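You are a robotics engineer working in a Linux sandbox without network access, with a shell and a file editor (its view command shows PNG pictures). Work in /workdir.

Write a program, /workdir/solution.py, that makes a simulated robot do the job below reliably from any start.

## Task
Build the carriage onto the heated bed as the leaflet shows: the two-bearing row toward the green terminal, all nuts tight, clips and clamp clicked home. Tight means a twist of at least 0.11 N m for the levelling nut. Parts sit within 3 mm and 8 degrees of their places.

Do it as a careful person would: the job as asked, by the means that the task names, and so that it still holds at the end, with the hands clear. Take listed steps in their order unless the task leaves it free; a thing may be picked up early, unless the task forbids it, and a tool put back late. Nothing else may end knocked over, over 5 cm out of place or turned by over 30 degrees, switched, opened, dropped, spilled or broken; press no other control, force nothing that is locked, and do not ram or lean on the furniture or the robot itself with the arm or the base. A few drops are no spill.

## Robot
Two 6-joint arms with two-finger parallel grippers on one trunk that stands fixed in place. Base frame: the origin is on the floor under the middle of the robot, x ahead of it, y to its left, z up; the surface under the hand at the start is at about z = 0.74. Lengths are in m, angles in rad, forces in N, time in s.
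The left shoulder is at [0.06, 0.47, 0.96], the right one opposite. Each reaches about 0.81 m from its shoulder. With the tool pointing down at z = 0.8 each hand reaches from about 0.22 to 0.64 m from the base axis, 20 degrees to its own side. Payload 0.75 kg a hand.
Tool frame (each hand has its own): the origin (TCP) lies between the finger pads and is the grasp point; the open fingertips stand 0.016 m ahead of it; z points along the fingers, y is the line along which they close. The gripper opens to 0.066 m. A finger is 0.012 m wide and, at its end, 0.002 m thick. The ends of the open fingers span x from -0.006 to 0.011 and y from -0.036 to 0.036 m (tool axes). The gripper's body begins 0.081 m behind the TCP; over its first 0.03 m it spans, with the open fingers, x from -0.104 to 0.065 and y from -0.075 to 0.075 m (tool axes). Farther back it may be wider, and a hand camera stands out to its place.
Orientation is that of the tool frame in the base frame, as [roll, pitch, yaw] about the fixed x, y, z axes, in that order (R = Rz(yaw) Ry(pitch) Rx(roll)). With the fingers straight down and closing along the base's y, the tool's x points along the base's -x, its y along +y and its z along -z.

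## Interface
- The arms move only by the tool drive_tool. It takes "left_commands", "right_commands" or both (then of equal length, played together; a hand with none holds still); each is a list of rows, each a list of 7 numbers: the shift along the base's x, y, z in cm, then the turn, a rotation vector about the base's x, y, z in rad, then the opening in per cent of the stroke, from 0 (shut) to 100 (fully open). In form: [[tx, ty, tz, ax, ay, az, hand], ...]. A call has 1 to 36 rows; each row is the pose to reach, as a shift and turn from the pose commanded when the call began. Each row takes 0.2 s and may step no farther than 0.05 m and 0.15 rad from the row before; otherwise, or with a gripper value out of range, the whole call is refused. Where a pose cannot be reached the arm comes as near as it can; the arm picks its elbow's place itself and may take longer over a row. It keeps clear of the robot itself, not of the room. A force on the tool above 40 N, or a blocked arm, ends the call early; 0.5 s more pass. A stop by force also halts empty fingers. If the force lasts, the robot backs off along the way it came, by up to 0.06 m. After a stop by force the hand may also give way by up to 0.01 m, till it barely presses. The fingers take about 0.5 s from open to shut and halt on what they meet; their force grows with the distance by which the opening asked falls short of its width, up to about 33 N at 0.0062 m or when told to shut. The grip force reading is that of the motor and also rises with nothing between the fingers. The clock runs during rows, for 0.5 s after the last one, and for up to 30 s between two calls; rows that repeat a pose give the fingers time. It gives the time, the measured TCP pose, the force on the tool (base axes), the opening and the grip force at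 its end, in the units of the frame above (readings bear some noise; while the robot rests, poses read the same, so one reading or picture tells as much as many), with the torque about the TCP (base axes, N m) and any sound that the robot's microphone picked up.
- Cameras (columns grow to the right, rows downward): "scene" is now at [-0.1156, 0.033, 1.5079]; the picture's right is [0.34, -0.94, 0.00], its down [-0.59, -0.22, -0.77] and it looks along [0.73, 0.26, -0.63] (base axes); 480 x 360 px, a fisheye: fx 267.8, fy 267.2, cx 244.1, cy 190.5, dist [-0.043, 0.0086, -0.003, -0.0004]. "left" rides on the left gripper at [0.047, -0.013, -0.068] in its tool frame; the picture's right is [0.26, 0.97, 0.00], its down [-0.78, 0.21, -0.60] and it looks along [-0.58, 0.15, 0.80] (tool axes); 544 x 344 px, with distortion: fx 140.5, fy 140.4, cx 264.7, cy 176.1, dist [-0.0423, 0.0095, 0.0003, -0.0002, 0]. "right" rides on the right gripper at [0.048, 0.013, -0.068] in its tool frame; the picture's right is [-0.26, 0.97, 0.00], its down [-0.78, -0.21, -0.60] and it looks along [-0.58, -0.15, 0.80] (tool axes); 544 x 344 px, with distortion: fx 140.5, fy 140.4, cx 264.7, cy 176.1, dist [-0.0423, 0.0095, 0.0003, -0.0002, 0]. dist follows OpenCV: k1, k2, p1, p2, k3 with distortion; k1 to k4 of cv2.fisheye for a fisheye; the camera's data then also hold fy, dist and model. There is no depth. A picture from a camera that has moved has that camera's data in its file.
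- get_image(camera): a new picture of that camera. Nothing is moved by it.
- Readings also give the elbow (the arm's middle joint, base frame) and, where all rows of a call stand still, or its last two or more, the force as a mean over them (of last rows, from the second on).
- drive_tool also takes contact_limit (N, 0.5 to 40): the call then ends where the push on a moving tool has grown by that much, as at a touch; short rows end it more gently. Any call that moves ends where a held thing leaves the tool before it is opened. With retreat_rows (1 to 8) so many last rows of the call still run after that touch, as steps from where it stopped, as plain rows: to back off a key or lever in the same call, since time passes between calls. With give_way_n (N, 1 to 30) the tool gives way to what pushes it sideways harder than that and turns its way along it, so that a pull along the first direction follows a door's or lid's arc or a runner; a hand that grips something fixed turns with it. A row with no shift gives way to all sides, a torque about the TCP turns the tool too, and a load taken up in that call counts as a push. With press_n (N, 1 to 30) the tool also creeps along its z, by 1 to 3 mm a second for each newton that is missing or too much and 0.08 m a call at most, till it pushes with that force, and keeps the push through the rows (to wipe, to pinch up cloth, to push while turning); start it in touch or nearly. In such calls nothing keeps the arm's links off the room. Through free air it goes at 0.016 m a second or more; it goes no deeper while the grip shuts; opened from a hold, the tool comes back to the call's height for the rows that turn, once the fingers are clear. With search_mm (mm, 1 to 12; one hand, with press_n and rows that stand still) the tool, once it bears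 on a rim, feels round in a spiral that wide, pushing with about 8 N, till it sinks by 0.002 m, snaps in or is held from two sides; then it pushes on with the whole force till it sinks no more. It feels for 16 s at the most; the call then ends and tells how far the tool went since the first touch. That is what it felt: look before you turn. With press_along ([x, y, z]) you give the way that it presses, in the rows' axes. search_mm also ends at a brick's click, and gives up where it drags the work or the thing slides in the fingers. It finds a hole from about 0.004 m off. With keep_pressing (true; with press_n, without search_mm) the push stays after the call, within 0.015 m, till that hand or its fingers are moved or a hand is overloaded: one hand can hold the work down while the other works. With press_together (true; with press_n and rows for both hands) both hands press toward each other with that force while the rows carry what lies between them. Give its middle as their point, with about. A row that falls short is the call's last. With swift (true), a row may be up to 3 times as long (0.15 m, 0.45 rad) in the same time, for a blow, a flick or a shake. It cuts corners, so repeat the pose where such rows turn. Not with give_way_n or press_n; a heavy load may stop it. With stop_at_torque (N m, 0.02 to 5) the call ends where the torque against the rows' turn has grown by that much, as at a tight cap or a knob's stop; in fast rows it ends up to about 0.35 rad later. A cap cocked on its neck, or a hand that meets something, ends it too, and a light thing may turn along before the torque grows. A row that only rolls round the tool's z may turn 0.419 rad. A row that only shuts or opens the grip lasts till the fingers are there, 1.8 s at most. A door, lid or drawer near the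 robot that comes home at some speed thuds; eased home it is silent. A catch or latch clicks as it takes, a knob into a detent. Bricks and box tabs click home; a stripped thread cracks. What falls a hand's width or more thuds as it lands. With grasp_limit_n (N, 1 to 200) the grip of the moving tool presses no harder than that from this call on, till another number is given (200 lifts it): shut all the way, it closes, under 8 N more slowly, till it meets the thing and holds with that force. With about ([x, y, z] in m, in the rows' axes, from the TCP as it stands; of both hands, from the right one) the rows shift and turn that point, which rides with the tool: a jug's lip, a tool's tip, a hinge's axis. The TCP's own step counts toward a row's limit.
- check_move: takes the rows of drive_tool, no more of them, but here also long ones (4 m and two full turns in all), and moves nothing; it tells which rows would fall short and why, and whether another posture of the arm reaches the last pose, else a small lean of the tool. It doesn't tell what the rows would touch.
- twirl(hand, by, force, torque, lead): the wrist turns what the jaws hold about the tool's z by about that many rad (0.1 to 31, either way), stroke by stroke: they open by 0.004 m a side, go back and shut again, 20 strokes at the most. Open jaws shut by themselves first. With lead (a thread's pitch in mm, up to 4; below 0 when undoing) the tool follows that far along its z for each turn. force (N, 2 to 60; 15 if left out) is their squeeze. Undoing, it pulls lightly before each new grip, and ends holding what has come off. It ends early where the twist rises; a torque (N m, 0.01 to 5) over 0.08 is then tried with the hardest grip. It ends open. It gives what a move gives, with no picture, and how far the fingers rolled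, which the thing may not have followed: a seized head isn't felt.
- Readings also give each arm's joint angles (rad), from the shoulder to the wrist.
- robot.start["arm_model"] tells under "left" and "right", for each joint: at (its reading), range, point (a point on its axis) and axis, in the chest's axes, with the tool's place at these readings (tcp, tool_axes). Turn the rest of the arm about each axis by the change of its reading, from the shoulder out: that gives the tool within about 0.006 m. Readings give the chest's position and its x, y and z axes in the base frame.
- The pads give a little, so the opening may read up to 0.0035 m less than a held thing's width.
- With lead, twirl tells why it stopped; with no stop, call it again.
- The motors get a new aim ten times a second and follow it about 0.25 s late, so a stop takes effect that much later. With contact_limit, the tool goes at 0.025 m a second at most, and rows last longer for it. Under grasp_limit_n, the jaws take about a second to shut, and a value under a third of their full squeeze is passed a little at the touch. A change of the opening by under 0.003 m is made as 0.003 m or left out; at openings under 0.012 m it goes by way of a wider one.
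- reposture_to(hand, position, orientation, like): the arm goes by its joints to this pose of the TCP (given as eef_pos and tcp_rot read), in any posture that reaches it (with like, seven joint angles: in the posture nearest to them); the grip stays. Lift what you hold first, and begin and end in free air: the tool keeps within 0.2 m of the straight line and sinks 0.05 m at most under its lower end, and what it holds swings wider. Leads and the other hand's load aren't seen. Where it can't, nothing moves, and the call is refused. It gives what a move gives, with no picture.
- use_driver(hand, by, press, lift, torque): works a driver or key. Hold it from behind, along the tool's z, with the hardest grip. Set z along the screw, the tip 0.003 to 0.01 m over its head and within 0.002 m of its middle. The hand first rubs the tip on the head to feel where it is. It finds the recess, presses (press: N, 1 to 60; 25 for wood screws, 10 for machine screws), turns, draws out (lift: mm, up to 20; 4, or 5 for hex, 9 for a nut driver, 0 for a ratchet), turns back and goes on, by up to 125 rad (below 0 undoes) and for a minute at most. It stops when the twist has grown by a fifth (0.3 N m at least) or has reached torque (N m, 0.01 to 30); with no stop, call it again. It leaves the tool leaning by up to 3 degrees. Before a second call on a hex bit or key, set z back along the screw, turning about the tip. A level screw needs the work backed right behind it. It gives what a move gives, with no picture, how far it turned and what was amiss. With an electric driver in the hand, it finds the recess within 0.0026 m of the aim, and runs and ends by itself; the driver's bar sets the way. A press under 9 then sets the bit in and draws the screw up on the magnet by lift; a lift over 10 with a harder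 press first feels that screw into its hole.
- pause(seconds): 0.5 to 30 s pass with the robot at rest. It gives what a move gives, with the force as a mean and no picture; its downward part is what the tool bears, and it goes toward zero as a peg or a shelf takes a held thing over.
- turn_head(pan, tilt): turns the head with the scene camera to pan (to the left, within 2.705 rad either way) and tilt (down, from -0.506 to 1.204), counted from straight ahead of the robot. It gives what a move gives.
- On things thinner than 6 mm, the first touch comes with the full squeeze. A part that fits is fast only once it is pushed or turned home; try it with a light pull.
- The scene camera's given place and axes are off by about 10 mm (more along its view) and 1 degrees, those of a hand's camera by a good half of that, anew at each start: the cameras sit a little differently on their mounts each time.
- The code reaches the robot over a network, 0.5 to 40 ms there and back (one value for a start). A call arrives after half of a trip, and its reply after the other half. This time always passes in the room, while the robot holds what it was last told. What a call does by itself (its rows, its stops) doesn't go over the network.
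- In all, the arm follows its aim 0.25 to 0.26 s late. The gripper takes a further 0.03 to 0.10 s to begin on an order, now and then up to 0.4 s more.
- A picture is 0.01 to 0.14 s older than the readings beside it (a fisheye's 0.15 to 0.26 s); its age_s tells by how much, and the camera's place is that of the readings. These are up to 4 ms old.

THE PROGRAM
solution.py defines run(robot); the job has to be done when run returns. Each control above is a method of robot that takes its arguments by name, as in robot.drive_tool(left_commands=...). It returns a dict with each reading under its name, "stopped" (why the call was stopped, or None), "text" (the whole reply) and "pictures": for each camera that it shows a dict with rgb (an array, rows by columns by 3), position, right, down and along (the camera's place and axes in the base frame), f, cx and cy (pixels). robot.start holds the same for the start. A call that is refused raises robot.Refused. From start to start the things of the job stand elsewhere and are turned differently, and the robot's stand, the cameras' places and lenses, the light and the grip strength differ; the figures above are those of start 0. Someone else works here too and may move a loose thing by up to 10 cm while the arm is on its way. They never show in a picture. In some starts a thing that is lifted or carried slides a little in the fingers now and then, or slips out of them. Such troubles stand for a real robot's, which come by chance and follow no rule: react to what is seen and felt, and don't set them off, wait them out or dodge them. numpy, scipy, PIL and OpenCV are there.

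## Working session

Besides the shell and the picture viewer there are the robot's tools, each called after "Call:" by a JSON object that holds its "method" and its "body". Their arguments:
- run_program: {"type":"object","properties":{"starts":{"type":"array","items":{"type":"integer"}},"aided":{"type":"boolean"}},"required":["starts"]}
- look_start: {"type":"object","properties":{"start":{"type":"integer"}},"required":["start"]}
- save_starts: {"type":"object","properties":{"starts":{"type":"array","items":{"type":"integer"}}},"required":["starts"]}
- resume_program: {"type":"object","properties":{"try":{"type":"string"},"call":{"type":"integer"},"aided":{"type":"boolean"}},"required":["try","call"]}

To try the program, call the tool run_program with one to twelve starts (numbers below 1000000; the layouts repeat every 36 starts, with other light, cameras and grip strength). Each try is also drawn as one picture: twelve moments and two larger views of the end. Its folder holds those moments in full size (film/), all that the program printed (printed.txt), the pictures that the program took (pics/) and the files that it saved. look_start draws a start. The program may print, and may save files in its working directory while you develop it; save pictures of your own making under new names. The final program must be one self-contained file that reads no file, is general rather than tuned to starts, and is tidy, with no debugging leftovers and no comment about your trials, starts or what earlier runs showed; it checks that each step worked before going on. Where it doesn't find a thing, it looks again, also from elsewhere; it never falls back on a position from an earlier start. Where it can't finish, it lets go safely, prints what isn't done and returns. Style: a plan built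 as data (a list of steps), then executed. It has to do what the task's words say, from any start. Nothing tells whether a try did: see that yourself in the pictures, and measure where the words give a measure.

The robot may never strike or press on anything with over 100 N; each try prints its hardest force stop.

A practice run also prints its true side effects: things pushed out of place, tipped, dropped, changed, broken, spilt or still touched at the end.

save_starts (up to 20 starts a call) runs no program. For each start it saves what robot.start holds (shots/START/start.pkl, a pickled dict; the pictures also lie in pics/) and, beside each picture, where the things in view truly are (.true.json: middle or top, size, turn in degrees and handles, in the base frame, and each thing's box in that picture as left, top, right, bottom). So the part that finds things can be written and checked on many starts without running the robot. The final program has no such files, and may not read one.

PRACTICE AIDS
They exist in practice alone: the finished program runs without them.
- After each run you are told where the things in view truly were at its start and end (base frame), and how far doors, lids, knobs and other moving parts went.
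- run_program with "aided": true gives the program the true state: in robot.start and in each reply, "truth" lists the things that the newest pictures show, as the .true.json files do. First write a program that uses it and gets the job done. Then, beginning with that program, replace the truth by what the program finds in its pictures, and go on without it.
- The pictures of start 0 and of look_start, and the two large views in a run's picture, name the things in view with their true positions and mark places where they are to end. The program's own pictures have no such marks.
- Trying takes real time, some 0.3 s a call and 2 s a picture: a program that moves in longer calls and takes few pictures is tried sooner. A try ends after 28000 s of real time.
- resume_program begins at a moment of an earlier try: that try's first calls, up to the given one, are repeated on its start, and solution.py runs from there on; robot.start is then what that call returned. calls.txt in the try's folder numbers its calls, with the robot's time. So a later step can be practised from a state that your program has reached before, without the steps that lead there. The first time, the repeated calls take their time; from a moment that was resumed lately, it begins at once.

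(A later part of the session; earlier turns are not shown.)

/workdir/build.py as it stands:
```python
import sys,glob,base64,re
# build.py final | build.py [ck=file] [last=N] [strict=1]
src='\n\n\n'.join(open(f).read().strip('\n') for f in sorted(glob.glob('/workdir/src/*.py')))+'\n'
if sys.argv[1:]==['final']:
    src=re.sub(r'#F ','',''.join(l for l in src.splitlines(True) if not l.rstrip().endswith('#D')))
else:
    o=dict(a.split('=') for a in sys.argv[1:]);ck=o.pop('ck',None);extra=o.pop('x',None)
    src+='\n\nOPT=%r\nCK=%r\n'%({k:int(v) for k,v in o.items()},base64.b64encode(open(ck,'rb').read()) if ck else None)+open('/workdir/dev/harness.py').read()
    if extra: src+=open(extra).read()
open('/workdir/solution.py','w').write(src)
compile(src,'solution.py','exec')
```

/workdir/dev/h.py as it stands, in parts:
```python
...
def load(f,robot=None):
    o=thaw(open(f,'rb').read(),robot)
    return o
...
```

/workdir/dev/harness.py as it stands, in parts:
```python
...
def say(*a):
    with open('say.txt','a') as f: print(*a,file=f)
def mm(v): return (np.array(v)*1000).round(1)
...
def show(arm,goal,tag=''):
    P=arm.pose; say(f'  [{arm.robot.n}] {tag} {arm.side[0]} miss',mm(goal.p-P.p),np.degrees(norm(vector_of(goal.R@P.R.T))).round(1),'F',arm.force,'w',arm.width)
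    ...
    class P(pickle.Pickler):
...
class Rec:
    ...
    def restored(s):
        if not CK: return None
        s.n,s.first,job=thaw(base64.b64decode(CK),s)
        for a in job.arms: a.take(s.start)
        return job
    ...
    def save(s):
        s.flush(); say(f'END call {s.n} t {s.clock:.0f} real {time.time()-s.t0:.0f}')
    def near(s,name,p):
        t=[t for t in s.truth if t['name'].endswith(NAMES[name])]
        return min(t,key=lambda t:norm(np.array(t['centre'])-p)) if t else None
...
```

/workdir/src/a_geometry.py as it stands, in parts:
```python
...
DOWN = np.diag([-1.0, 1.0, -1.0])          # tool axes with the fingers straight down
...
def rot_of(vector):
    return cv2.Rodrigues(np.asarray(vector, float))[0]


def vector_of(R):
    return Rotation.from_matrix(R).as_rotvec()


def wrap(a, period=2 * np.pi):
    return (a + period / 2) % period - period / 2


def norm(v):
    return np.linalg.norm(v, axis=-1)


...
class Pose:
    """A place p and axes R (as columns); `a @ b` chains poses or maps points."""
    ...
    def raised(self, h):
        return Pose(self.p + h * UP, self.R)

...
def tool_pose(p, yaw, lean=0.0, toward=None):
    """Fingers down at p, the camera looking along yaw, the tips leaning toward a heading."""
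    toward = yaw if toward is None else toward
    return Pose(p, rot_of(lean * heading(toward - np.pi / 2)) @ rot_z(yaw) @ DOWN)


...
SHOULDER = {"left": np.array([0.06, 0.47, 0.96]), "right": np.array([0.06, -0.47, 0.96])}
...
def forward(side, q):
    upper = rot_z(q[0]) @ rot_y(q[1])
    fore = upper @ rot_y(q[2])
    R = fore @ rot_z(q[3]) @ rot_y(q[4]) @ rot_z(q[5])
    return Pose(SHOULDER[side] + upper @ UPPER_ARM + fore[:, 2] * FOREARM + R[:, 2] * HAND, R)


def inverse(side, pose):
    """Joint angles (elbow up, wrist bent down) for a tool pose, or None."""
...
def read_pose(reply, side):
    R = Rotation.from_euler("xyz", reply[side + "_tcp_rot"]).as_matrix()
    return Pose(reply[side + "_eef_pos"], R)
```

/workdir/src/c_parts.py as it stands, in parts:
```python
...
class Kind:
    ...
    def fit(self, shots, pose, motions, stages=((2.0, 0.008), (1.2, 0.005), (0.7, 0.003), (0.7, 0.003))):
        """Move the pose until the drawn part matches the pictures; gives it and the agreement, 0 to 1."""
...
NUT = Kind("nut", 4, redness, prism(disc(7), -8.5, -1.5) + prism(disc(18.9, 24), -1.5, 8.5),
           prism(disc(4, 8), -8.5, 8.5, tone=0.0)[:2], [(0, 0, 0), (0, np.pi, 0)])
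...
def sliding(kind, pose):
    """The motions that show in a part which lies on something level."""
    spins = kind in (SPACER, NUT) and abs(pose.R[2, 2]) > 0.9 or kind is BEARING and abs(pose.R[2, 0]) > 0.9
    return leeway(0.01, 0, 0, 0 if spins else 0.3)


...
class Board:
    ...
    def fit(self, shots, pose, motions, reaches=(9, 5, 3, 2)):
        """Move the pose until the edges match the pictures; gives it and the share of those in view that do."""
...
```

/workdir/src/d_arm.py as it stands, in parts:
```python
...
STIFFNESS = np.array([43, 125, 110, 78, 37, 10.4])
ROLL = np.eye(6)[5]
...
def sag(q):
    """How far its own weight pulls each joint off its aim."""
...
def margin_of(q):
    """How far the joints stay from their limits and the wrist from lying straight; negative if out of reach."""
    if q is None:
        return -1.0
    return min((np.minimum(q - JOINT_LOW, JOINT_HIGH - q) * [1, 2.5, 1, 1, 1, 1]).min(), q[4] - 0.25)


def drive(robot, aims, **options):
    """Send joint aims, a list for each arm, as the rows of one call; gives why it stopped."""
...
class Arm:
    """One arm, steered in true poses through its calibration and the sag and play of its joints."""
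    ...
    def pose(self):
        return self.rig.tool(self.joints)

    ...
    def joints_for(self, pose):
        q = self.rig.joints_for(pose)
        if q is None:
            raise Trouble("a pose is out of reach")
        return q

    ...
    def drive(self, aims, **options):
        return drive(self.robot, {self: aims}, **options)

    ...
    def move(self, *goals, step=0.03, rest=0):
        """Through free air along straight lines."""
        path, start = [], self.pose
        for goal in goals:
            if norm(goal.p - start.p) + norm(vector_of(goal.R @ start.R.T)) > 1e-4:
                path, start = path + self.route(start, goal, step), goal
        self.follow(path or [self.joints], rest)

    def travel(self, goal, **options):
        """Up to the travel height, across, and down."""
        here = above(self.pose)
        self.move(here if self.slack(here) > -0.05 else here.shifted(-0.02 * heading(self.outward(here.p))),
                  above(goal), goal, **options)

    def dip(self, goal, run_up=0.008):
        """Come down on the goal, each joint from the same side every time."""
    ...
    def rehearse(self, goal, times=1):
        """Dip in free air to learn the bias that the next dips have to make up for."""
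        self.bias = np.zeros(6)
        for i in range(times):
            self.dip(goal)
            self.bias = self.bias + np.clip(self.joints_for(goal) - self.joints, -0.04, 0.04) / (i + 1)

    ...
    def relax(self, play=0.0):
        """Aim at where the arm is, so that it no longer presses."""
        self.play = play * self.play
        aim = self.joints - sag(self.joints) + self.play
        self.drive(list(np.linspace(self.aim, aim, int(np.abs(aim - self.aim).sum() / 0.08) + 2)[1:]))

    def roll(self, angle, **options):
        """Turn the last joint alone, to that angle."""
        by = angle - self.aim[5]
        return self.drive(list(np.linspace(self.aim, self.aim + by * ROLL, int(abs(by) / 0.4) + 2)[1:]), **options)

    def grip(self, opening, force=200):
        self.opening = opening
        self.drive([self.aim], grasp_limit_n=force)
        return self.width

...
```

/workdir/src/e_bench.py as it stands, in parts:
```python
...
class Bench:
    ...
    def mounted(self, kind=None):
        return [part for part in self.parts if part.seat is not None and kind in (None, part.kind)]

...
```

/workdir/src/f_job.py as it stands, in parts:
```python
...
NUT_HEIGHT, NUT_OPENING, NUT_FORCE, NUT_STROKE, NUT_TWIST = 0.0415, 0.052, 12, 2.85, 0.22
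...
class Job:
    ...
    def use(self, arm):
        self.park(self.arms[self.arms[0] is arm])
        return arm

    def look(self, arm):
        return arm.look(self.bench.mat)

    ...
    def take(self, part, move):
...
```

```bash
cd /workdir; cat dev/e13.py | cut -c1-260; cut -c1-170 runs/024_start7/say.txt | tail -40
```

```text
def rolls(arm,by,rate=0.4,base=None):
    n=int(np.ceil(abs(by)/rate));base=arm.aim if base is None else base
    return [base+np.eye(6)[5]*by*(k+1)/n for k in range(n)]
def tq(arm): return round(float(np.array(arm.reply[arm.side+'_ft_torque'])@arm.pose.R[:,2]),3)
def run(robot):
    global MAT
    robot=Rec(robot)
    try:
        arms,extra=restore(robot);MAT=flat(*extra['mat']);L,R=arms['left'],arms['right'];h=Pose(*extra['h']);bed=Pose(*extra['bed']);sc=bed@SCREWS[0]+[0,0.0012,0]
        def tool(p,q5):
            g=tool_pose((*p[:2],0.7845),radial('left',sc));q=L.joints_for(g);q[5]=q5;return L.rig.tool(q)
        nut=Pose((L.pose@h).p);total=0
        def rep(tag,st): say(f'  [{robot.n}] {tag} t {L.reply["clock"]} q5 {L.joints[5]:.3f} lag {(L.aim-L.joints)[5]*1000:.0f} tq',tq(L),mm(L.pose.p-nut.p),L.width,near(robot,'nut',sc),true(robot,'bed')[0][:2],st or '',L.reply.get('sound',''))
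        for k in range(7):
            by=2.85-L.aim[5];st=L.drive(rolls(L,by),grasp_limit_n=12,stop_at_torque=0.15);rep('roll',st);total+=by;nut=nut.raised(-by*0.0007/2/np.pi)
            if st: text(L);break
            L.grip(0.05);L.drive(rolls(L,-2.85-L.aim[5]))
            s=see(L);n2,f=match(NUT,[s],nut,np.eye(6)[:3]);nut,f=match(NUT,[s],nut,np.eye(6)[:2]);say('nut',mm(nut.p),mm(n2.p),round(f,2))
            g=tool(nut.p,-2.85)
            if norm(L.miss(g)[0][:2])>0.001 or abs(L.miss(g)[0][2])>0.0015: L.bias[5]=0;L.dip(g,0.006)
            show(L,g,'regrip');L.play=np.zeros(6);L.drive([L.joints-sag(L.joints)]);L.grip(0,12);show(L,g,'gripped')
        checkpoint(robot,arms,'near',mat=extra['mat'],bed=(bed.p,bed.R),nut=nut.p)
        for k in range(12):
            st=L.drive(rolls(L,0.3,0.1));rep('fine',st)
            if st: break
    finally: robot.save()
  [201] q5 1.899 lag 7 tq -0.04 [ 0.5  0.6 48.6] 0.0395  
  [202] q5 2.845 lag 11 tq -0.12 [ 0.5  0.1 48.7] 0.0395  
stroke 3 267.2 ([0.429, 0.112, 0.776], -100.0, 0) [([0.493, 0.037, 0.76], -94.0, 0)]
[206] regrip l at [425.4 110.8 791.8] miss [-1.   1.6 -0.8] [0.1 0.1 0.5] lag [  3. -17.   9.   2.  -5.  -2.] F [1.4, -2.0, 2.4] w 0.0504  
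[207] gripped l at [425. 111. 791.] miss [-0.6  1.4  0. ] [0.1 0.1 0.5] lag [  3. -17.   6.   2.  -2.  -2.] F [-1.3, -0.8, 4.5] w 0.0387  
  [208] q5 -1.908 lag 14 tq -0.15 [-1.3 -1.6 47.2] 0.0385  
  [209] q5 -0.948 lag 3 tq -0.12 [-2.4  0.4 45.6] 0.0385  
  [210] q5 -0.003 lag 9 tq -0.15 [-1.2  2.2 45.3] 0.0382  
  [211] q5 0.954 lag 1 tq -0.101 [ 0.4  2.5 45.2] 0.0382  
  [212] q5 1.904 lag 1 tq -0.11 [ 0.7  2.  45.1] 0.0382  
  [213] q5 2.851 lag 4 tq -0.09 [ 0.3  1.1 44.9] 0.0382  
stroke 4 281.7 ([0.427, 0.114, 0.776], -61.0, 0) [([0.492, 0.039, 0.76], -94.0, 0)]
[217] regrip l at [424.6 110.4 791.8] miss [-0.2  2.  -0.8] [0.2 0.5 0.6] lag [  6. -11.  -2.  -2.   8.   1.] F [1.0, -1.9, 2.9] w 0.0502  
[218] gripped l at [424.  112.1 789.9] miss [0.3 0.4 1.1] [-0.4  0.3  0.6] lag [  6. -16.   0.  -8.   0.   3.] F [-2.0, 3.4, 2.3] w 0.0382  
  [219] q5 -1.907 lag 13 tq -0.11 [-2.5 -0.3 46.7] 0.0382  
  [220] q5 -0.956 lag 12 tq -0.081 [-3.9  1.7 46.2] 0.0382  
  [221] q5 0.003 lag 2 tq -0.054 [-2.2  3.1 45.8] 0.0382  
  [222] q5 0.950 lag 6 tq -0.12 [-0.3  3.6 45.7] 0.0382  
  [223] q5 1.896 lag 10 tq -0.081 [ 1.2  2.7 45.7] 0.0382  
  [224] q5 2.844 lag 11 tq -0.159 [ 1.1  1.6 45.6] 0.0382  
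stroke 5 295.5 ([0.428, 0.114, 0.775], -27.0, 0) [([0.492, 0.039, 0.76], -95.0, 0)]
[228] regrip l at [424.4 111.2 790.4] miss [-0.1  1.3 -0.3] [-0.2  0.2  0.4] lag [  6. -16.   5.  -4.  -4.   5.] F [0.4, -1.5, 2.9] w 0.0502  
[229] gripped l at [424.7 112.1 789.2] miss [-0.4  0.4  0.8] [-0.2  0.2  0.4] lag [  4. -17.   2.  -4.  -0.   4.] F [0.1, -0.7, 3.5] w 0.0385  
  [230] q5 -1.904 lag 9 tq -0.08 [-2.  -0.5 45.7] 0.0385  
  [231] q5 -0.948 lag 3 tq -0.121 [-3.5  1.6 44.6] 0.0387  
  [232] q5 -0.005 lag 10 tq -0.141 [-2.2  3.7 44.1] 0.0382  
  [233] q5 0.948 lag 8 tq -0.159 [-0.5  4.  43.8] 0.0382  
  [234] q5 1.899 lag 6 tq -0.109 [ 0.9  3.4 43.8] 0.0382  
  [235] q5 2.846 lag 10 tq -0.158 [ 1.   2.4 43.6] 0.0382  
stroke 6 310.4 ([0.428, 0.115, 0.775], 4.0, 0) [([0.492, 0.039, 0.76], -95.0, 0)]
[239] regrip l at [424.  111.5 790.8] miss [ 0.4  0.9 -0.8] [-0.3 -0.   0.4] lag [  6. -15.   6.  -2.  -8.   3.] F [-0.9, 0.2, 1.2] w 0.0502  
[240] gripped l at [425.5 112.2 789.9] miss [-1.2  0.3  0.1] [-0.2  0.4  0.5] lag [  4. -15.   2.  -6.   1.   3.] F [2.7, -2.4, 4.2] w 0.0385  
  [241] q5 -1.905 lag 10 tq -0.15 [-2.6 -1.  45.9] 0.0385  
  [242] q5 -0.955 lag 10 tq -0.169 [-4.3  1.7 44.6] 0.0385  
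  [243] q5 -0.000 lag 6 tq -0.262 [-0.4  5.3 43.4] 0.038  
  [244] q5 0.953 lag 0 tq 0.069 [ 5.4 12.2 43. ] 0.0231 stopped in row 3 (left hand): the held thing left the tool; the commanded pose is now the measured one 
   TEXT left joints allow a turn about the tool's z of: [2.094, -4.014] | stopped in row 3 (left hand): the held thing left the tool; the commanded pose is now the measur
stroke 7 322.7 ([0.431, 0.103, 0.774], -136.0, 0) [([0.495, 0.027, 0.76], -95.0, 0)]
time get_image 8 6.8
time drive_tool 71 199.4
```

```bash
cd /workdir; cat > dev/x1.py <<'E'

def _run(robot):
    robot=Rec(robot);job=robot.restored();robot.job=job;bench=job.bench;seat=0
    nut=next(p for p in bench.mounted(NUT) if p.seat==seat)
    arm=job.use(min(job.arms,key=lambda arm:norm((nut.pose.p-SHOULDER[arm.side])[:2])))
    def tool(q5=-NUT_STROKE):
        upright=tool_pose((*nut.pose.p[:2],bench.bed.p[2]+NUT_HEIGHT),0)
        return arm.rig.tool(arm.joints_for(upright)*(1-ROLL)+q5*ROLL)
    def rep(tag):
        b=robot.near('bed',np.zeros(3));n=robot.near('nut',nut.pose.p)
        say(f'[{robot.n}] {tag} q5 {np.degrees(arm.joints[5]):.1f} lag {1000*(arm.aim-arm.joints)[5]:.0f} tw {arm.twist:.2f}',mm(arm.pose.p-tool().p),arm.width,'F',arm.force,'nut',n['yaw'],n['centre'][2],'sum',round(wrap(np.degrees(arm.joints[5])+n['yaw'],360)),'bed',b['centre'][:2],b['yaw'])
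    def regrip(F,q5=-NUT_STROKE,first=False):
        if not first: arm.grip(NUT_OPENING);arm.roll(q5)
        nut.pose,fit=NUT.fit([job.look(arm)],nut.pose,sliding(NUT,nut.pose))
        if norm(arm.pose.p-tool(q5).p)>0.0015: arm.dip(tool(q5),0.018 if first else 0.006)
        arm.relax(0.3);arm.grip(0,F);rep(f'GRIP {F}')
    def slow(to,rate,**o):
        by=to-arm.aim[5];return arm.drive(list(np.linspace(arm.aim,arm.aim+by*ROLL,int(abs(by)/rate)+2)[1:]),**o)
    arm.opening=NUT_OPENING;arm.travel(tool().raised(0.04));arm.rehearse(tool().raised(0.024))
    for k,F in enumerate((12,20,200,200,20,12)):
        regrip(F,first=not k);arm.roll(NUT_STROKE,stop_at_torque=0.15);rep('rolled');nut.pose.p[2]-=0.00063
    regrip(200);arm.roll(0.6);rep('rolled');regrip(200)
    for k in range(14):
        st=slow(arm.aim[5]+0.15,0.08);rep('step')
        if st or arm.twist>0.42: break
    for F,rate,T in ((200,0.4,0.15),(200,0.15,0.15),(20,0.15,0.15),(200,0.15,0.12)):
        regrip(200,0);slow(-2.5,0.3);rep('undone');regrip(F)
        st=slow(1.5,rate,stop_at_torque=T);rep(f'stop {rate} {T}')
        regrip(F);st=slow(-1.5,0.1,stop_at_torque=T);rep('again')
    robot.save()
E
python3 build.py ck=runs/033_start4/ck11.pkl x=dev/x1.py
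```

```text
(no output)
```

Call:
{"method": "resume_program", "body": {"try": "033_start4", "call": 334, "aided": true}}

```text
start 4: the program ran to its end; ended at 828 s after 151 calls; force stops 0; side effects: hb clip0 on the floor; hb clip1 on the floor; picture: runs/034_start4/film.png
truly, at the start (base frame, m): heated bed middle [0.54, 0.065, 0.76], turned -90.0 degrees; carriage plate middle [0.543, 0.295, 0.762], turned -90.0 degrees; silicone spacer middle [0.395, 0.361, 0.749], turned 141.0 degrees; silicone spacer middle [0.457, 0.185, 0.749], turned -7.0 degrees; silicone spacer middle [0.369, -0.006, 0.749], turned -137.0 degrees; silicone spacer middle [0.422, 0.157, 0.749], turned 166.0 degrees; linear bearing middle [0.342, -0.133, 0.752], turned -146.0 degrees; linear bearing middle [0.375, -0.11, 0.752], turned -146.0 degrees; linear bearing middle [0.408, -0.088, 0.752], turned -146.0 degrees; levelling nut middle [0.341, 0.127, 0.748], turned 5.0 degrees; levelling nut middle [0.615, -0.244, 0.748], turned -165.0 degrees; levelling nut middle [0.349, -0.216, 0.748], turned 95.0 degrees; levelling nut middle [0.525, -0.16, 0.748], turned -97.0 degrees; bearing clip middle [0.315, 0.247, 0.747], turned 36.0 degrees; bearing clip middle [0.378, 0.244, 0.747], turned -41.0 degrees; bearing clip middle [0.357, 0.055, 0.747], turned -132.0 degrees
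truly, at the end (base frame, m): heated bed middle [0.281, 0.271, 0.76], turned 107.0 degrees; carriage plate middle [0.281, 0.271, 0.77], turned 107.0 degrees; silicone spacer middle [0.369, 0.224, 0.753], turned -66.0 degrees; silicone spacer middle [0.327, 0.358, 0.753], turned 176.0 degrees; silicone spacer middle [0.193, 0.316, 0.753], turned -142.0 degrees; linear bearing middle [0.342, -0.133, 0.752], turned -146.0 degrees; linear bearing middle [0.375, -0.11, 0.752], turned -146.0 degrees; linear bearing middle [0.408, -0.088, 0.752], turned -146.0 degrees; levelling nut middle [0.236, 0.183, 0.779], turned -156.0 degrees; levelling nut middle [0.369, 0.225, 0.774], turned 6.0 degrees; levelling nut middle [0.194, 0.317, 0.779], turned 95.0 degrees; levelling nut middle [0.327, 0.358, 0.779], turned 125.0 degrees; bearing clip middle [0.155, 0.196, 0.012], turned 180.0 degrees; bearing clip middle [0.186, 0.253, 0.012], turned 12.0 degrees; carriage rest middle [0.554, 0.33, 0.747], turned -113.0 degrees; orange terminal block middle [0.355, -0.275, 0.75], turned -97.0 degrees
```

```bash
cd /workdir; cat runs/034_start4/say.txt | sed 's/; the commanded pose.*//'
```

```text
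[341] GRIP 12 q5 -163.6 lag 1 tw -0.02 [-0.3  0.1  1.4] 0.0384 F [ 2.6 -3.1  0.7] nut -30.0 0.779 sum 166 bed [0.373, 0.119] -90.0
[342] rolled q5 162.9 lag 7 tw 0.13 [-0.5  1.4  0.8] 0.0384 F [-0.3  1.7 -0.3] nut 3.0 0.778 sum 166 bed [0.373, 0.12] -90.0
[347] GRIP 20 q5 -162.3 lag -5 tw 0.02 [ 0.6 -0.9  0.6] 0.0384 F [ 1.9 -2.7  0.4] nut 3.0 0.778 sum -159 bed [0.373, 0.12] -90.0
[348] rolled q5 163.1 lag 3 tw 0.04 [ 0.2 -0.4  0.5] 0.0384 F [-1.9  1.5  0.1] nut 37.0 0.778 sum -160 bed [0.372, 0.12] -90.0
[353] GRIP 200 q5 -162.6 lag 2 tw 0.07 [ 1.3 -0.8  0.7] 0.0382 F [ 0.1  0.1 -0.5] nut 38.0 0.777 sum -125 bed [0.373, 0.12] -90.0
[354] rolled q5 162.3 lag 17 tw 0.12 [ 2.5 -0.6  0.6] 0.0382 F [-0.2  1.1  0.1] nut 74.0 0.777 sum -124 bed [0.373, 0.12] -90.0
[360] GRIP 200 q5 -163.8 lag 1 tw -0.07 [-0.9 -0.8 -0.7] 0.0386 F [ 3.1 -3.5  0.4] nut 74.0 0.777 sum -90 bed [0.372, 0.12] -90.0
[361] rolled q5 162.4 lag 15 tw 0.14 [-1.1  0.8 -1.1] 0.0382 F [-1.2  0.2 -0.1] nut 109.0 0.776 sum -89 bed [0.371, 0.121] -90.0
[366] GRIP 20 q5 -162.6 lag -1 tw -0.07 [ 0.5 -1.2 -1.1] 0.038 F [ 0.2  0.7 -0.4] nut 110.0 0.776 sum -53 bed [0.371, 0.121] -90.0
[367] rolled q5 163.2 lag 1 tw 0.02 [ 1.3  0.2 -1. ] 0.038 F [-0.2 -0.1 -0.6] nut 145.0 0.776 sum -52 bed [0.371, 0.122] -90.0
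[373] GRIP 12 q5 -163.5 lag -1 tw 0.06 [-2.5  2.7 -0.2] 0.0382 F [-0.2  0.7 -0.2] nut 145.0 0.775 sum -18 bed [0.37, 0.122] -90.0
[374] rolled q5 162.4 lag 16 tw 0.13 [-3.8  4.1 -0.4] 0.0382 F [-2.3  3.3 -0.1] nut 179.0 0.775 sum -19 bed [0.369, 0.123] -90.0
[380] GRIP 200 q5 -162.8 lag -3 tw 0.10 [-0.2  0.4 -0.1] 0.0378 F [-1.2  0.1 -0.1] nut 178.0 0.775 sum 15 bed [0.369, 0.124] -90.0
[381] rolled q5 33.6 lag 14 tw 0.16 [-0.8  1.4 -0.5] 0.0378 F [-1.7  0.7  0.7] nut -18.0 0.774 sum 16 bed [0.369, 0.124] -90.0
[387] GRIP 200 q5 -163.2 lag -2 tw 0.06 [-0.2 -1.3  0.9] 0.0386 F [-3.4  0.8  0.6] nut -19.0 0.774 sum 178 bed [0.369, 0.124] -90.0
[388] step q5 -155.4 lag 13 tw 0.13 [-0.2 -1.4  0.8] 0.0386 F [-1.5  1.   1.5] nut -27.0 0.774 sum 178 bed [0.369, 0.124] -90.0
[389] step q5 -146.9 lag 14 tw 0.22 [-0.5 -1.4  0.7] 0.0386 F [-0.8 -1.6 -0.2] nut -36.0 0.774 sum 177 bed [0.369, 0.124] -90.0
[390] step q5 -137.8 lag 5 tw 0.06 [-1.2 -1.4  0.9] 0.0386 F [ 1.2 -2.1  3.5] nut -45.0 0.774 sum 177 bed [0.369, 0.124] -90.0
[391] step q5 -129.2 lag 4 tw 0.10 [-1.5 -1.4  0.9] 0.0386 F [ 0.2 -1.   0.6] nut -53.0 0.774 sum 178 bed [0.369, 0.124] -90.0
[392] step q5 -120.4 lag 0 tw 0.12 [-1.6 -1.3  0.5] 0.0386 F [ 0.  -1.   1.6] nut -62.0 0.774 sum 178 bed [0.369, 0.124] -90.0
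[393] step q5 -111.4 lag -6 tw 0.13 [-2.  -1.3  0.5] 0.0386 F [-3.1  0.2  1.5] nut -70.0 0.774 sum 179 bed [0.369, 0.124] -90.0
[394] step q5 -103.8 lag 12 tw 0.18 [-2.1 -1.3  0.6] 0.0386 F [ 1.5 -3.6  2.4] nut -78.0 0.774 sum 178 bed [0.37, 0.124] -90.0
[395] step q5 -94.9 lag 6 tw 0.18 [-2.3 -1.1  0.5] 0.0386 F [-0.5 -1.6  5.5] nut -87.0 0.774 sum 178 bed [0.37, 0.124] -90.0
[396] step q5 -86.5 lag 10 tw 0.21 [-2.4 -0.9  0.5] 0.0386 F [-2.3 -0.8  2.4] nut -95.0 0.774 sum 178 bed [0.37, 0.124] -90.0
[397] step q5 -78.0 lag 11 tw 0.21 [-2.8 -0.5  0.7] 0.0384 F [-2.4  0.   5.4] nut -104.0 0.774 sum 178 bed [0.37, 0.124] -90.0
[398] step q5 -69.5 lag 13 tw 0.20 [-2.8 -0.2  0.7] 0.0384 F [-2.6  0.2  4.8] nut -112.0 0.774 sum 178 bed [0.37, 0.124] -90.0
[399] step q5 -61.3 lag 20 tw 0.25 [-3.   0.2  0.6] 0.0384 F [-2.6  0.7  3.4] nut -121.0 0.774 sum 178 bed [0.37, 0.124] -90.0
[400] step q5 -52.2 lag 11 tw 0.32 [-3.1  0.6  0.5] 0.0384 F [-4.4  2.1  1.9] nut -129.0 0.774 sum 179 bed [0.37, 0.123] -90.0
[401] step q5 -44.1 lag 20 tw 0.26 [-2.9  1.   0.6] 0.0384 F [-2.7  1.8  2.2] nut -138.0 0.774 sum 178 bed [0.37, 0.123] -90.0
[407] GRIP 200 q5 -0.2 lag -3 tw 0.06 [-1.  -0.4  1.1] 0.0376 F [ 1.  -1.6  3.1] nut -137.0 0.774 sum -137 bed [0.369, 0.123] -90.0
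[408] undone q5 -142.5 lag -12 tw -0.04 [-1.2 -1.6  1.6] 0.0378 F [-1.4  1.6 -0.1] nut 4.0 0.775 sum -139 bed [0.367, 0.125] -90.0
[414] GRIP 200 q5 -163.4 lag 1 tw 0.03 [ 0.6 -0.9  1.2] 0.0382 F [-1.8  0.9 -0.6] nut 5.0 0.774 sum -158 bed [0.367, 0.125] -90.0
   ! 415 stopped in row 9 (left hand): the torque grew by the amount asked
[415] stop 0.4 0.15 q5 20.3 lag 0 tw -0.36 [1.1 5.7 0.6] 0.0378 F [ 0.4 -1.2  0.4] nut 177.0 0.774 sum -163 bed [0.369, 0.125] -91.0
[421] GRIP 200 q5 -165.5 lag 15 tw -0.05 [ 5.8 -7.  14.1] 0.0 F [-4.5  4.8  1.1] nut 178.0 0.774 sum 13 bed [0.369, 0.125] -91.0
[422] again q5 -89.7 lag 66 tw 0.11 [ 9.8 -9.8 14. ] 0.0 F [ 2.3 -1.9  0.1] nut 178.0 0.774 sum 88 bed [0.369, 0.125] -91.0
[428] GRIP 200 q5 -3.2 lag 31 tw -0.03 [ 3.5 -2.5  8. ] 0.0382 F [-0.1  0.9 -0.2] nut 170.0 0.774 sum 167 bed [0.37, 0.125] -91.0
   ! 429 None thud, thud False
[429] undone q5 -143.8 lag 9 tw -0.58 [ 3.3 -4.5 12.7] 0.0378 F [-2.8  4.4 -1.9] nut -57.0 0.779 sum 159 bed [0.311, 0.286] 41.0
[435] GRIP 200 q5 -165.5 lag 15 tw -0.01 [ 7.8 -5.4 14. ] 0.0 F [-2.1  3.5  2.7] nut -58.0 0.774 sum 136 bed [0.312, 0.285] 41.0
[436] stop 0.15 0.15 q5 86.0 lag -1 tw 0.16 [  2.  -10.3  13.8] 0.0 F [-5.6  2.   5.3] nut -58.0 0.774 sum 28 bed [0.312, 0.285] 41.0
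[442] GRIP 200 q5 -164.6 lag 13 tw -0.10 [ 9.3 -6.1 14.2] 0.0 F [-2.4  1.7  1.9] nut -57.0 0.774 sum 138 bed [0.316, 0.275] 46.0
[443] again q5 -89.7 lag 66 tw 0.12 [15.1 -7.5 14. ] 0.0 F [ 5.5 -3.7  0.6] nut -57.0 0.774 sum -147 bed [0.316, 0.275] 46.0
[449] GRIP 200 q5 -2.9 lag 23 tw -0.05 [ 4.5 -5.   7.5] 0.0382 F [-0.6  1.5  0. ] nut -55.0 0.774 sum -58 bed [0.317, 0.273] 46.0
   ! 450 stopped in row 8 (left hand): the held thing left the tool
[450] undone q5 -113.1 lag 0 tw 0.04 [ 3.1 -7.3 12. ] 0.0 F [-0.7  0.6 -1. ] nut -24.0 0.774 sum -137 bed [0.284, 0.269] 77.0
[456] GRIP 20 q5 -165.7 lag 15 tw -0.04 [ 6.1 -3.4 14.2] 0.0 F [-0.1  0.7 -2.8] nut -21.0 0.774 sum 173 bed [0.285, 0.279] 81.0
[457] stop 0.15 0.15 q5 85.9 lag 2 tw 0.04 [ 8.2 -6.4 21. ] 0.0 F [-4.6  4.1  2.7] nut -21.0 0.774 sum 65 bed [0.285, 0.279] 81.0
[463] GRIP 20 q5 -166.9 lag 27 tw 0.05 [ 1.5 -6.8 14.2] 0.0 F [-3.4  2.8 -1.1] nut -20.0 0.774 sum 173 bed [0.286, 0.279] 81.0
[464] again q5 -85.3 lag -12 tw 0.07 [ 3.6 -8.3 15.2] 0.0 F [-0.9  0.1 -3.5] nut -20.0 0.774 sum -105 bed [0.286, 0.279] 81.0
[470] GRIP 200 q5 3.8 lag -31 tw 0.07 [ 0.7 -1.2 10.1] 0.038 F [-2.1  2.9  0.3] nut -22.0 0.775 sum -18 bed [0.284, 0.277] 80.0
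   ! 471 stopped in row 6 (left hand): the held thing left the tool
[471] undone q5 -76.5 lag 0 tw 0.05 [ 0.8 -7.9 10.2] 0.0 F [ 0.1 -1.2  1.1] nut -1.0 0.774 sum -78 bed [0.28, 0.254] 100.0
[477] GRIP 200 q5 -166.3 lag 16 tw -0.08 [ 4.9 -1.5 15.7] 0.0 F [-0.6  1.3 -2.4] nut 6.0 0.774 sum -160 bed [0.281, 0.271] 107.0
[478] stop 0.15 0.12 q5 86.3 lag -6 tw 0.08 [ 5.7 -3.9 20. ] 0.0 F [-3.1  3.   0.3] nut 6.0 0.774 sum 92 bed [0.281, 0.271] 107.0
[484] GRIP 200 q5 -166.6 lag 28 tw -0.08 [ 5.3 -2.2 15.8] 0.0 F [ 0.3  1.6 -1.5] nut 6.0 0.774 sum -161 bed [0.281, 0.271] 107.0
[485] again q5 -86.7 lag 14 tw 0.12 [ 4.9 -6.4 15. ] 0.0 F [ 4.  -5.6 -3.4] nut 6.0 0.774 sum -81 bed [0.281, 0.271] 107.0
END call 485 t 828 real 444
```

```bash
cd /workdir/dev; head -3 ../runs/032_start10/calls.txt | cut -c1-300; ls ../runs/01[1-4]*/rec.pkl; cat > t_sync.py <<'E'
from h import *
def jac6(side,q):
    T=forward(side,q);out=[]
    for e in np.eye(6):
        U=forward(side,q+1e-6*e);out.append(np.r_[U.p-T.p,vector_of(U.R@T.R.T)]/1e-6)
    return np.array(out).T
for run in sys.argv[1:]:
    start,log=pickle.load(open(f'/workdir/runs/{run}/rec.pkl','rb'))
    for side in ('left','right'):
        q=inverse(side,read_pose(start,side));P=Pose(forward(side,q-sag(q)).p,DOWN);D=[];Tq=[]
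        for n,name,kw,r,t in log:
            if name!='drive_tool': continue
            if r['stopped']: break
            rows=kw.get(side+'_commands')
            if not rows: continue
            row=np.array(rows[-1]);P=Pose(P.p+row[:3]/100,rot_of(row[3:6])@P.R)
            a=inverse(side,P);q=inverse(side,read_pose(r,side))
            if a is None or q is None or margin_of(a)<0.05: continue
            D.append(a-q+sag(q));Tq.append(-jac6(side,q).T@np.r_[r[side+'_ft_force'],r[side+'_ft_torque']])
        if len(D)<8: continue
        D=np.array(D);Tq=np.array(Tq);E=D-Tq/STIFFNESS
        print(run,side,len(D),'raw sd',mm(D.std(0)),'res mean',mm(E.mean(0)),'sd',mm(E.std(0)),'K',((Tq*Tq).sum(0)/(Tq*D).sum(0)).round())
E
python3 t_sync.py $(cd ../runs; ls -d 011* 014* | head -9)
```

```text
1 1.6 s drive_tool
2 4.7 s drive_tool
3 5.9 s turn_head
../runs/011_start0/rec.pkl
../runs/011_start7/rec.pkl
../runs/012_start0/rec.pkl
../runs/013_start7/rec.pkl
../runs/014_start0/rec.pkl
../runs/014_start1/rec.pkl
../runs/014_start10/rec.pkl
../runs/014_start13/rec.pkl
../runs/014_start20/rec.pkl
../runs/014_start7/rec.pkl
011_start0 left 91 raw sd [3.4 6.6 3.3 1.4 4.3 1.4] res mean [-1.3  5.   3.7  1.2  9.8 -3.3] sd [ 6.5  7.  13.1  2.  24.9  5.3] K [ 241.  252. 1305. -909.  568.   47.]
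011_start7 left 91 raw sd [3.3 6.8 3.3 1.9 4.2 2.4] res mean [ 0.5  6.2  0.4  1.7 14.3 -2.6] sd [ 6.2  6.6 11.9  2.5 22.9  5.5] K [ 256.  228.  724. -302. 2500.   28.]
014_start0 left 70 raw sd [ 3.9 11.1  8.2  2.8  3.7  5.5] res mean [-1.9  5.9  8.1 -0.1 17.7 -4. ] sd [ 7.7 11.8 12.5  4.3 35.6  3.8] K [  220.   377.   343.  -190. -1477.    12.]
014_start0 right 17 raw sd [ 4.6 13.6  9.2  3.8  3.5  8.7] res mean [1.9 6.5 1.6 0.6 3.8 1.6] sd [ 9.8 16.2 12.9  4.5 42.3  4. ] K [  752.   -73.   268.  1262. -1788.    11.]
014_start1 left 68 raw sd [ 3.9 11.1  9.1  3.3  6.2  6.3] res mean [-0.1  9.8  3.2  0.3 19.8 -2.4] sd [ 6.6 12.1 11.7  4.6 33.9  5.7] K [ 160.  378.  250. -160. -456.   16.]
014_start1 right 17 raw sd [ 3.7 14.3  8.4  4.2  4.5  7.1] res mean [-0.5  3.6  1.5 -0.9 12.6  5.4] sd [ 8.1 16.8 12.8  4.5 39.   6.4] K [  311.  -109.   274.   351. -2616.    17.]
014_start10 left 69 raw sd [ 5.3 12.   7.4  4.   5.   5.8] res mean [-0.4  2.6  0.6  1.2 18.9 -5.4] sd [ 7.9 11.2 12.2  4.7 31.8  5. ] K [ 139.  199.  312. -396. -458.   16.]
014_start10 right 17 raw sd [ 4.7 13.9  8.4  5.9  5.9  9.8] res mean [ 0.6  3.9  2.9  1.6 -0.5 -0.5] sd [ 9.  14.8 12.3  5.5 40.2  7. ] K [  967.  -386.   289.    65. -1501.    11.]
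014_start13 left 70 raw sd [ 4.  13.2  9.9  4.2  6.9  6.4] res mean [-1.4  6.9  0.6  3.  20.7 -6.9] sd [ 8.4 12.6 13.3  4.8 33.2  5.4] K [ 385.  220.  260. -238. -295.   17.]
014_start13 right 17 raw sd [ 4.6 13.5  8.2  4.2  5.4  8.8] res mean [-0.4  3.5  2.7 -0.4  8.3  4.2] sd [10.5 15.6 16.9  5.  44.2  5. ] K [   333.   -132.    408.   -284. -27731.     11.]
014_start20 left 69 raw sd [ 5.3 12.2  9.2  3.2  5.2  5.8] res mean [ 0.3  2.6  4.4  1.7 21.  -5.3] sd [ 8.5 12.7 14.1  4.1 37.6  5.1] K [ 162.  296.  315. -265. -629.   15.]
014_start20 right 17 raw sd [ 5.7 14.1  9.8  4.1  4.3  7.8] res mean [-1.5  4.3  5.4  0.4  3.7 -2.1] sd [ 8.7 15.6 13.9  4.1 44.1  6.5] K [  182.  -124.   297.   150. -9892.    17.]
014_start7 left 67 raw sd [ 4.5 11.7  9.2  3.9  4.7  6.9] res mean [-0.3  5.4  2.3  1.1 17.3 -6. ] sd [ 8.3 12.8 11.6  4.9 36.5  5.7] K [ 159.  361.  248. -623. -446.   14.]
014_start7 right 17 raw sd [ 3.1 12.5  6.6  3.7  3.3  6.2] res mean [2.  5.1 1.5 0.2 9.3 3.4] sd [ 8.4 14.5 14.8  3.9 39.4  4.9] K [  454.  -114.   374.   287. -2811.    15.]
```

```bash
cd /workdir; cat > dev/x2.py <<'E'

def _run(robot):
    robot=Rec(robot);job=robot.restored();robot.job=job;bench=job.bench
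    arm=job.arms[1];job.use(arm);g=tool_pose((0.38,0.2,0.86),0.3)
    arm.travel(g.raised(0.03));arm.dip(g);show(arm,g,'dip');arm.dip(g);show(arm,g,'dip')
    for k in range(2):
        q=arm.aim+[0.02,-0.03,0,0.03,0,0.1*k];T=forward(arm.side,q)
        r=robot.reposture_to(hand='left',position=T.p.tolist(),orientation=Rotation.from_matrix(T.R).as_euler('xyz').tolist())
        arm.take(r);arm.aim=q;say(r['text'][:500] if not k else '',r['clock'],mm(arm.joints-q))
        arm.dip(g);show(arm,g,'dip');arm.dip(g);show(arm,g,'dip')
    a=[];b=[];c=[]
    for k in range(8):
        arm.take(robot.pause(seconds=1.5));a.append(arm.twist)
        arm.drive([arm.aim]);b.append(arm.twist)
        arm.drive([arm.aim]*5);c.append(arm.twist)
    say(np.std(a),np.std(b),np.std(c))
    for seat in (0,2):
        nut=next(p for p in bench.mounted(NUT) if p.seat==seat)
        arm=job.use(min(job.arms,key=lambda arm:norm((nut.pose.p-SHOULDER[arm.side])[:2])))
        def tool(q5=-NUT_STROKE):
            upright=tool_pose((*nut.pose.p[:2],bench.bed.p[2]+NUT_HEIGHT),0)
            return arm.rig.tool(arm.joints_for(upright)*(1-ROLL)+q5*ROLL)
        def rep(tag):
            b=robot.near('bed',np.zeros(3));n=robot.near('nut',nut.pose.p)
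            say(f'[{robot.n}] {tag} q5 {np.degrees(arm.joints[5]):.0f}',mm(arm.pose.p-tool().p),arm.width,'nut',n['yaw'],n['centre'][2],'sum',round(wrap(np.degrees(arm.joints[5])+n['yaw'],360)),'bed',b['centre'][:2],b['yaw'])
        arm.opening=NUT_OPENING;arm.travel(tool().raised(0.04));arm.rehearse(tool().raised(0.024));done=False
        for k in range(9):
            if k: arm.grip(NUT_OPENING);arm.roll(-NUT_STROKE)
            nut.pose,fit=NUT.fit([job.look(arm)],nut.pose,sliding(NUT,nut.pose))
            if norm(arm.pose.p-tool().p)>0.0015: arm.dip(tool(),0.006 if k else 0.018)
            arm.relax(0.3);arm.grip(0);tw=[];lag=[]
            while arm.aim[5]<NUT_STROKE-0.05 and not done:
                st=arm.roll(min(NUT_STROKE,arm.aim[5]+(0.3 if tw and tw[-1]>0.18 else 0.72)));tw.append(arm.twist);lag.append((arm.aim-arm.joints)[5])
                if st: return robot.save()
                if arm.twist>0.27:
                    rs=[]
                    for _ in range(4): arm.drive([arm.aim]);rs.append(arm.twist)
                    rep('still '+str(np.round(rs,2)));done=np.mean(rs)>0.36
            rep(str(np.round(100*np.array(tw)).astype(int))+str(np.round(1000*np.array(lag)).astype(int)));nut.pose.p[2]=max(0.7745,nut.pose.p[2]-0.00063)
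            if done: break
        arm.grip(NUT_OPENING);rep('open');arm.move(arm.pose.raised(0.03),step=0.01)
    robot.save()
E
python3 build.py ck=runs/033_start4/ck11.pkl x=dev/x2.py
```

```text
(no output)
```

Call:
{"method": "resume_program", "body": {"try": "033_start4", "call": 334, "aided": true}}

```text
start 4: the program ran to its end; ended at 790 s after 179 calls; force stops 0; side effects: none; picture: runs/035_start4/film.png
truly, at the start (base frame, m): heated bed middle [0.54, 0.065, 0.76], turned -90.0 degrees; carriage plate middle [0.543, 0.295, 0.762], turned -90.0 degrees; silicone spacer middle [0.395, 0.361, 0.749], turned 141.0 degrees; silicone spacer middle [0.457, 0.185, 0.749], turned -7.0 degrees; silicone spacer middle [0.369, -0.006, 0.749], turned -137.0 degrees; silicone spacer middle [0.422, 0.157, 0.749], turned 166.0 degrees; linear bearing middle [0.342, -0.133, 0.752], turned -146.0 degrees; linear bearing middle [0.375, -0.11, 0.752], turned -146.0 degrees; linear bearing middle [0.408, -0.088, 0.752], turned -146.0 degrees; levelling nut middle [0.341, 0.127, 0.748], turned 5.0 degrees; levelling nut middle [0.615, -0.244, 0.748], turned -165.0 degrees; levelling nut middle [0.349, -0.216, 0.748], turned 95.0 degrees; levelling nut middle [0.525, -0.16, 0.748], turned -97.0 degrees; bearing clip middle [0.315, 0.247, 0.747], turned 36.0 degrees; bearing clip middle [0.378, 0.244, 0.747], turned -41.0 degrees; bearing clip middle [0.357, 0.055, 0.747], turned -132.0 degrees
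truly, at the end (base frame, m): heated bed middle [0.458, 0.147, 0.76], turned -143.0 degrees; carriage plate middle [0.458, 0.147, 0.77], turned -143.0 degrees; silicone spacer middle [0.444, 0.049, 0.753], turned -33.0 degrees; linear bearing middle [0.342, -0.133, 0.752], turned -146.0 degrees; linear bearing middle [0.375, -0.11, 0.752], turned -146.0 degrees; linear bearing middle [0.408, -0.088, 0.752], turned -146.0 degrees; levelling nut middle [0.556, 0.133, 0.779], turned -24.0 degrees; levelling nut middle [0.472, 0.245, 0.774], turned -156.0 degrees; levelling nut middle [0.443, 0.05, 0.778], turned 90.0 degrees; levelling nut middle [0.36, 0.162, 0.779], turned -125.0 degrees; bearing clip middle [0.327, 0.264, 0.747], turned 50.0 degrees; bearing clip middle [0.384, 0.289, 0.747], turned 103.0 degrees; bearing cradle middle [0.375, -0.11, 0.745], turned -56.0 degrees; carriage rest middle [0.542, 0.295, 0.747], turned -90.0 degrees; orange terminal block middle [0.355, -0.275, 0.75], turned -97.0 degrees; fan bracket middle [0.355, -0.495, 0.745], turned -87.0 degrees
```

```bash
cd /workdir; cat runs/035_start4/say.txt | sed 's/; the commanded pose.*//'
```

```text
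  [337] dip l miss [ 0.8 -0.6  1.9] 0.3 F [ 1.  -0.3  3.3] w 0.0458
  [338] dip l miss [ 1.8 -1.7  1.8] 0.4 F [ 0.1 -0.9  3.5] w 0.0458
clock: 589.4
left_eef_pos: [0.3881, 0.2064, 0.8607]
left_tcp_rot: [-3.121, 0.011, -2.855]
left_ft_force: [3.0, -2.7, -4.5]
left_ft_torque: [-0.06, 0.03, 0.02]
left_width: 0.0458
left_grasp_force: 0.0
left_joint angles: [0.675, 0.363, 0.0, 1.768, 0.005, 0.988, 0.958]
left_elbow: [0.1861, 0.369, 1.2191]
right_eef_pos: [0.2416, -0.3726, 0.9887]
right_tcp_rot: [3.068, -0.052, 3.058]
right_ft_force: [3.2, 2.3, 1.9]
right_ft_torque: [0.06, -0.01, -0.12]
right_width: 0.0447
right_grasp_force: 0.0
right 589.4 [-4.3 31.8  5.3 -3.8  3.9  0.4]
  [340] dip l miss [ 0.2 -1.4  1.1] 0.4 F [ 0.4 -1.9  2.6] w 0.0458
  [341] dip l miss [ 2.9 -1.1  0.9] 0.2 F [ 1.  -1.6  2.4] w 0.0458
 593.6 [-5.5 30.6  9.6 -1.3  1.5 -6.1]
  [343] dip l miss [ 1.2 -0.4  0.5] 0.4 F [ 0.5 -1.8  2.9] w 0.0458
  [344] dip l miss [ 1.3 -0.3  2.1] 0.4 F [ 1.  -1.   3.3] w 0.0458
0.022220077512165433 0.018988175932920123 0.033558103671592364
[382] [ 4  4 15  4 14 15  4  7][21  7 19  1 22 18  3 14] q5 162 [-0.   0.8  0.4] 0.0378 nut 3.0 0.778 sum 165 bed [0.373, 0.119] -90.0
[395] [ 5  7  9  9 10  7 10  7][ 9  9 11  7 14 13  8 10] q5 163 [-0.6  0.7  0.1] 0.038 nut 36.0 0.778 sum -161 bed [0.373, 0.119] -90.0
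[408] [ 5 13 13  5  9  3  4 10][13 19 15  4 10  9 17 18] q5 162 [-0.7  0.5  0.4] 0.0386 nut 70.0 0.777 sum -128 bed [0.373, 0.119] -90.0
[421] [ 7  7  5  7 11 11  7  4][ 5 11 10  2 10  8 14 14] q5 163 [-0.3 -0.   0.2] 0.0386 nut 104.0 0.776 sum -93 bed [0.373, 0.118] -90.0
[435] [ 8  9 10  6  8  4 13 12][ 7  7 14 16 18 21 21 21] q5 162 [ 1.9  0.1 -1.2] 0.0382 nut 140.0 0.776 sum -58 bed [0.373, 0.119] -90.0
[449] [ 3 -1 12 12 12  6  7  6][10  7 14 14 19 18  7 11] q5 163 [1.  1.4 1.2] 0.0378 nut 176.0 0.775 sum -21 bed [0.374, 0.12] -90.0
[464] still [0.24 0.21 0.16 0.18] q5 84 [0.1 0.8 0.9] 0.0376 nut -72.0 0.774 sum 12 bed [0.375, 0.12] -90.0
[469] still [0.24 0.19 0.17 0.18] q5 102 [0.3 0.8 0.9] 0.0376 nut -89.0 0.774 sum 13 bed [0.375, 0.12] -90.0
[474] still [0.5  0.4  0.33 0.25] q5 118 [0.8 1.6 0.9] 0.0378 nut -104.0 0.774 sum 14 bed [0.374, 0.12] -91.0
[474] [ 8 12  6 14 10 33 39 69][14  3 11  9  6 14 22 40] q5 118 [0.8 1.6 0.9] 0.0378 nut -104.0 0.774 sum 14 bed [0.374, 0.12] -91.0
[475] open q5 119 [0.3 1.1 1. ] 0.0517 nut -104.0 0.774 sum 15 bed [0.374, 0.12] -91.0
[491] [ 7 12  5 10 10 13  6 10][14 15  9  3  6 13 13 10] q5 163 [ 0.5  1.5 -2.2] 0.0372 nut -72.0 0.778 sum 91 bed [0.379, 0.123] -94.0
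[504] still [0.26 0.26 0.27 0.17] q5 -63 [-1.9  1.6 -2.6] 0.0367 nut -171.0 0.778 sum 126 bed [0.403, 0.141] -111.0
[511] still [0.49 0.41 0.4  0.41] q5 36 [-2.1  1.1 -2.4] 0.037 nut 90.0 0.778 sum 126 bed [0.458, 0.148] -143.0
[511] [17 26 35  7  7 39][10 17 19 10  8 21] q5 36 [-2.1  1.1 -2.4] 0.037 nut 90.0 0.778 sum 126 bed [0.458, 0.148] -143.0
[512] open q5 36 [-1.9  1.2 -2.4] 0.0521 nut 90.0 0.778 sum 126 bed [0.458, 0.147] -143.0
END call 513 t 790 real 405
```

```bash
cd /workdir; cat > dev/x3.py <<'E'

def _run(robot):
    robot=Rec(robot);job=robot.restored();robot.job=job;bench=job.bench
    job.use(job.arms[1]);_take=Arm.take
    def take(s,r): _take(s,r);s.torque=np.array(r[s.side+'_ft_torque']);s.gf=r[s.side+'_grasp_force']
    Arm.take=take
    for seat in (2,):
        nut=next(p for p in bench.mounted(NUT) if p.seat==seat)
        arm=job.use(min(job.arms,key=lambda arm:norm((nut.pose.p-SHOULDER[arm.side])[:2])))
        H=0
        def tool(q5=-NUT_STROKE):
            upright=tool_pose((*nut.pose.p[:2],bench.bed.p[2]+NUT_HEIGHT+H),0)
            return arm.rig.tool(arm.joints_for(upright)*(1-ROLL)+q5*ROLL)
        def rep(tag):
            b=robot.near('bed',np.zeros(3));n=robot.near('nut',nut.pose.p)
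            say(f'{tag} q5 {np.degrees(arm.joints[5]):.0f}',mm(arm.pose.p-tool().p),mm(arm.pose.R[:2,2]).round(),arm.width,arm.gf,f'tw {arm.twist:.2f}',arm.force,arm.torque[:2],'nut',n['yaw'],n['centre'][2],n['tilt'],'bed',b['centre'],b['yaw'],b['tilt'])
            return b['yaw']
        arm.opening=NUT_OPENING;arm.travel(tool().raised(0.04));arm.rehearse(tool().raised(0.024));done=False
        for k,(H,F) in enumerate(((0.005,200),(0.005,200),(0.002,200),(-0.002,20),(-0.002,200),(0.003,200),(0.003,200),(0.003,200))):
            if k: arm.grip(NUT_OPENING);arm.roll(-NUT_STROKE)
            nut.pose,fit=NUT.fit([job.look(arm)],nut.pose,sliding(NUT,nut.pose))
            if norm(arm.pose.p-tool().p)>0.0015: arm.dip(tool(),0.006 if k else 0.018)
            arm.relax(0.3);arm.grip(0,F);y=rep(f'GRIP {H} {F}')
            while arm.aim[5]<NUT_STROKE-0.05:
                st=arm.roll(min(NUT_STROKE,arm.aim[5]+1.15))
                if abs(rep('  ')-y)>4 or arm.twist>0.35: break
                if st: return robot.save()
            nut.pose.p[2]=max(0.7745,nut.pose.p[2]-0.00011*(arm.aim[5]+NUT_STROKE))
        arm.grip(NUT_OPENING);rep('open');arm.move(arm.pose.raised(0.03),step=0.01)
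    robot.save()
E
python3 build.py ck=runs/033_start4/ck11.pkl x=dev/x3.py
```

```text
(no output)
```

Call:
{"method": "resume_program", "body": {"try": "033_start4", "call": 334, "aided": true}}

```text
start 4: the program ran to its end; ended at 678 s after 74 calls; force stops 0; side effects: none; picture: runs/036_start4/film.png
truly, at the start (base frame, m): heated bed middle [0.54, 0.065, 0.76], turned -90.0 degrees; carriage plate middle [0.543, 0.295, 0.762], turned -90.0 degrees; silicone spacer middle [0.395, 0.361, 0.749], turned 141.0 degrees; silicone spacer middle [0.457, 0.185, 0.749], turned -7.0 degrees; silicone spacer middle [0.369, -0.006, 0.749], turned -137.0 degrees; silicone spacer middle [0.422, 0.157, 0.749], turned 166.0 degrees; linear bearing middle [0.342, -0.133, 0.752], turned -146.0 degrees; linear bearing middle [0.375, -0.11, 0.752], turned -146.0 degrees; linear bearing middle [0.408, -0.088, 0.752], turned -146.0 degrees; levelling nut middle [0.341, 0.127, 0.748], turned 5.0 degrees; levelling nut middle [0.615, -0.244, 0.748], turned -165.0 degrees; levelling nut middle [0.349, -0.216, 0.748], turned 95.0 degrees; levelling nut middle [0.525, -0.16, 0.748], turned -97.0 degrees; bearing clip middle [0.315, 0.247, 0.747], turned 36.0 degrees; bearing clip middle [0.378, 0.244, 0.747], turned -41.0 degrees; bearing clip middle [0.357, 0.055, 0.747], turned -132.0 degrees
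truly, at the end (base frame, m): heated bed middle [0.47, 0.018, 0.76], turned 40.0 degrees; carriage plate middle [0.47, 0.017, 0.77], turned 40.0 degrees; silicone spacer middle [0.461, -0.081, 0.753], turned -133.0 degrees; silicone spacer middle [0.372, 0.026, 0.753], turned 142.0 degrees; linear bearing middle [0.372, -0.157, 0.752], turned -148.0 degrees; linear bearing middle [0.411, -0.147, 0.752], turned -86.0 degrees; linear bearing middle [0.45, -0.136, 0.752], turned -86.0 degrees; levelling nut middle [0.371, 0.027, 0.779], turned 159.0 degrees; levelling nut middle [0.461, -0.08, 0.779], turned 100.0 degrees; bearing clip middle [0.315, 0.247, 0.747], turned 36.0 degrees; bearing clip middle [0.375, 0.279, 0.747], turned 61.0 degrees; bearing cradle middle [0.413, -0.155, 0.745], turned -74.0 degrees; carriage rest middle [0.542, 0.295, 0.747], turned -90.0 degrees; orange terminal block middle [0.355, -0.275, 0.75], turned -97.0 degrees; fan bracket middle [0.355, -0.495, 0.745], turned -87.0 degrees; red stepper driver middle [0.42, -0.335, 0.746], turned -84.0 degrees
```

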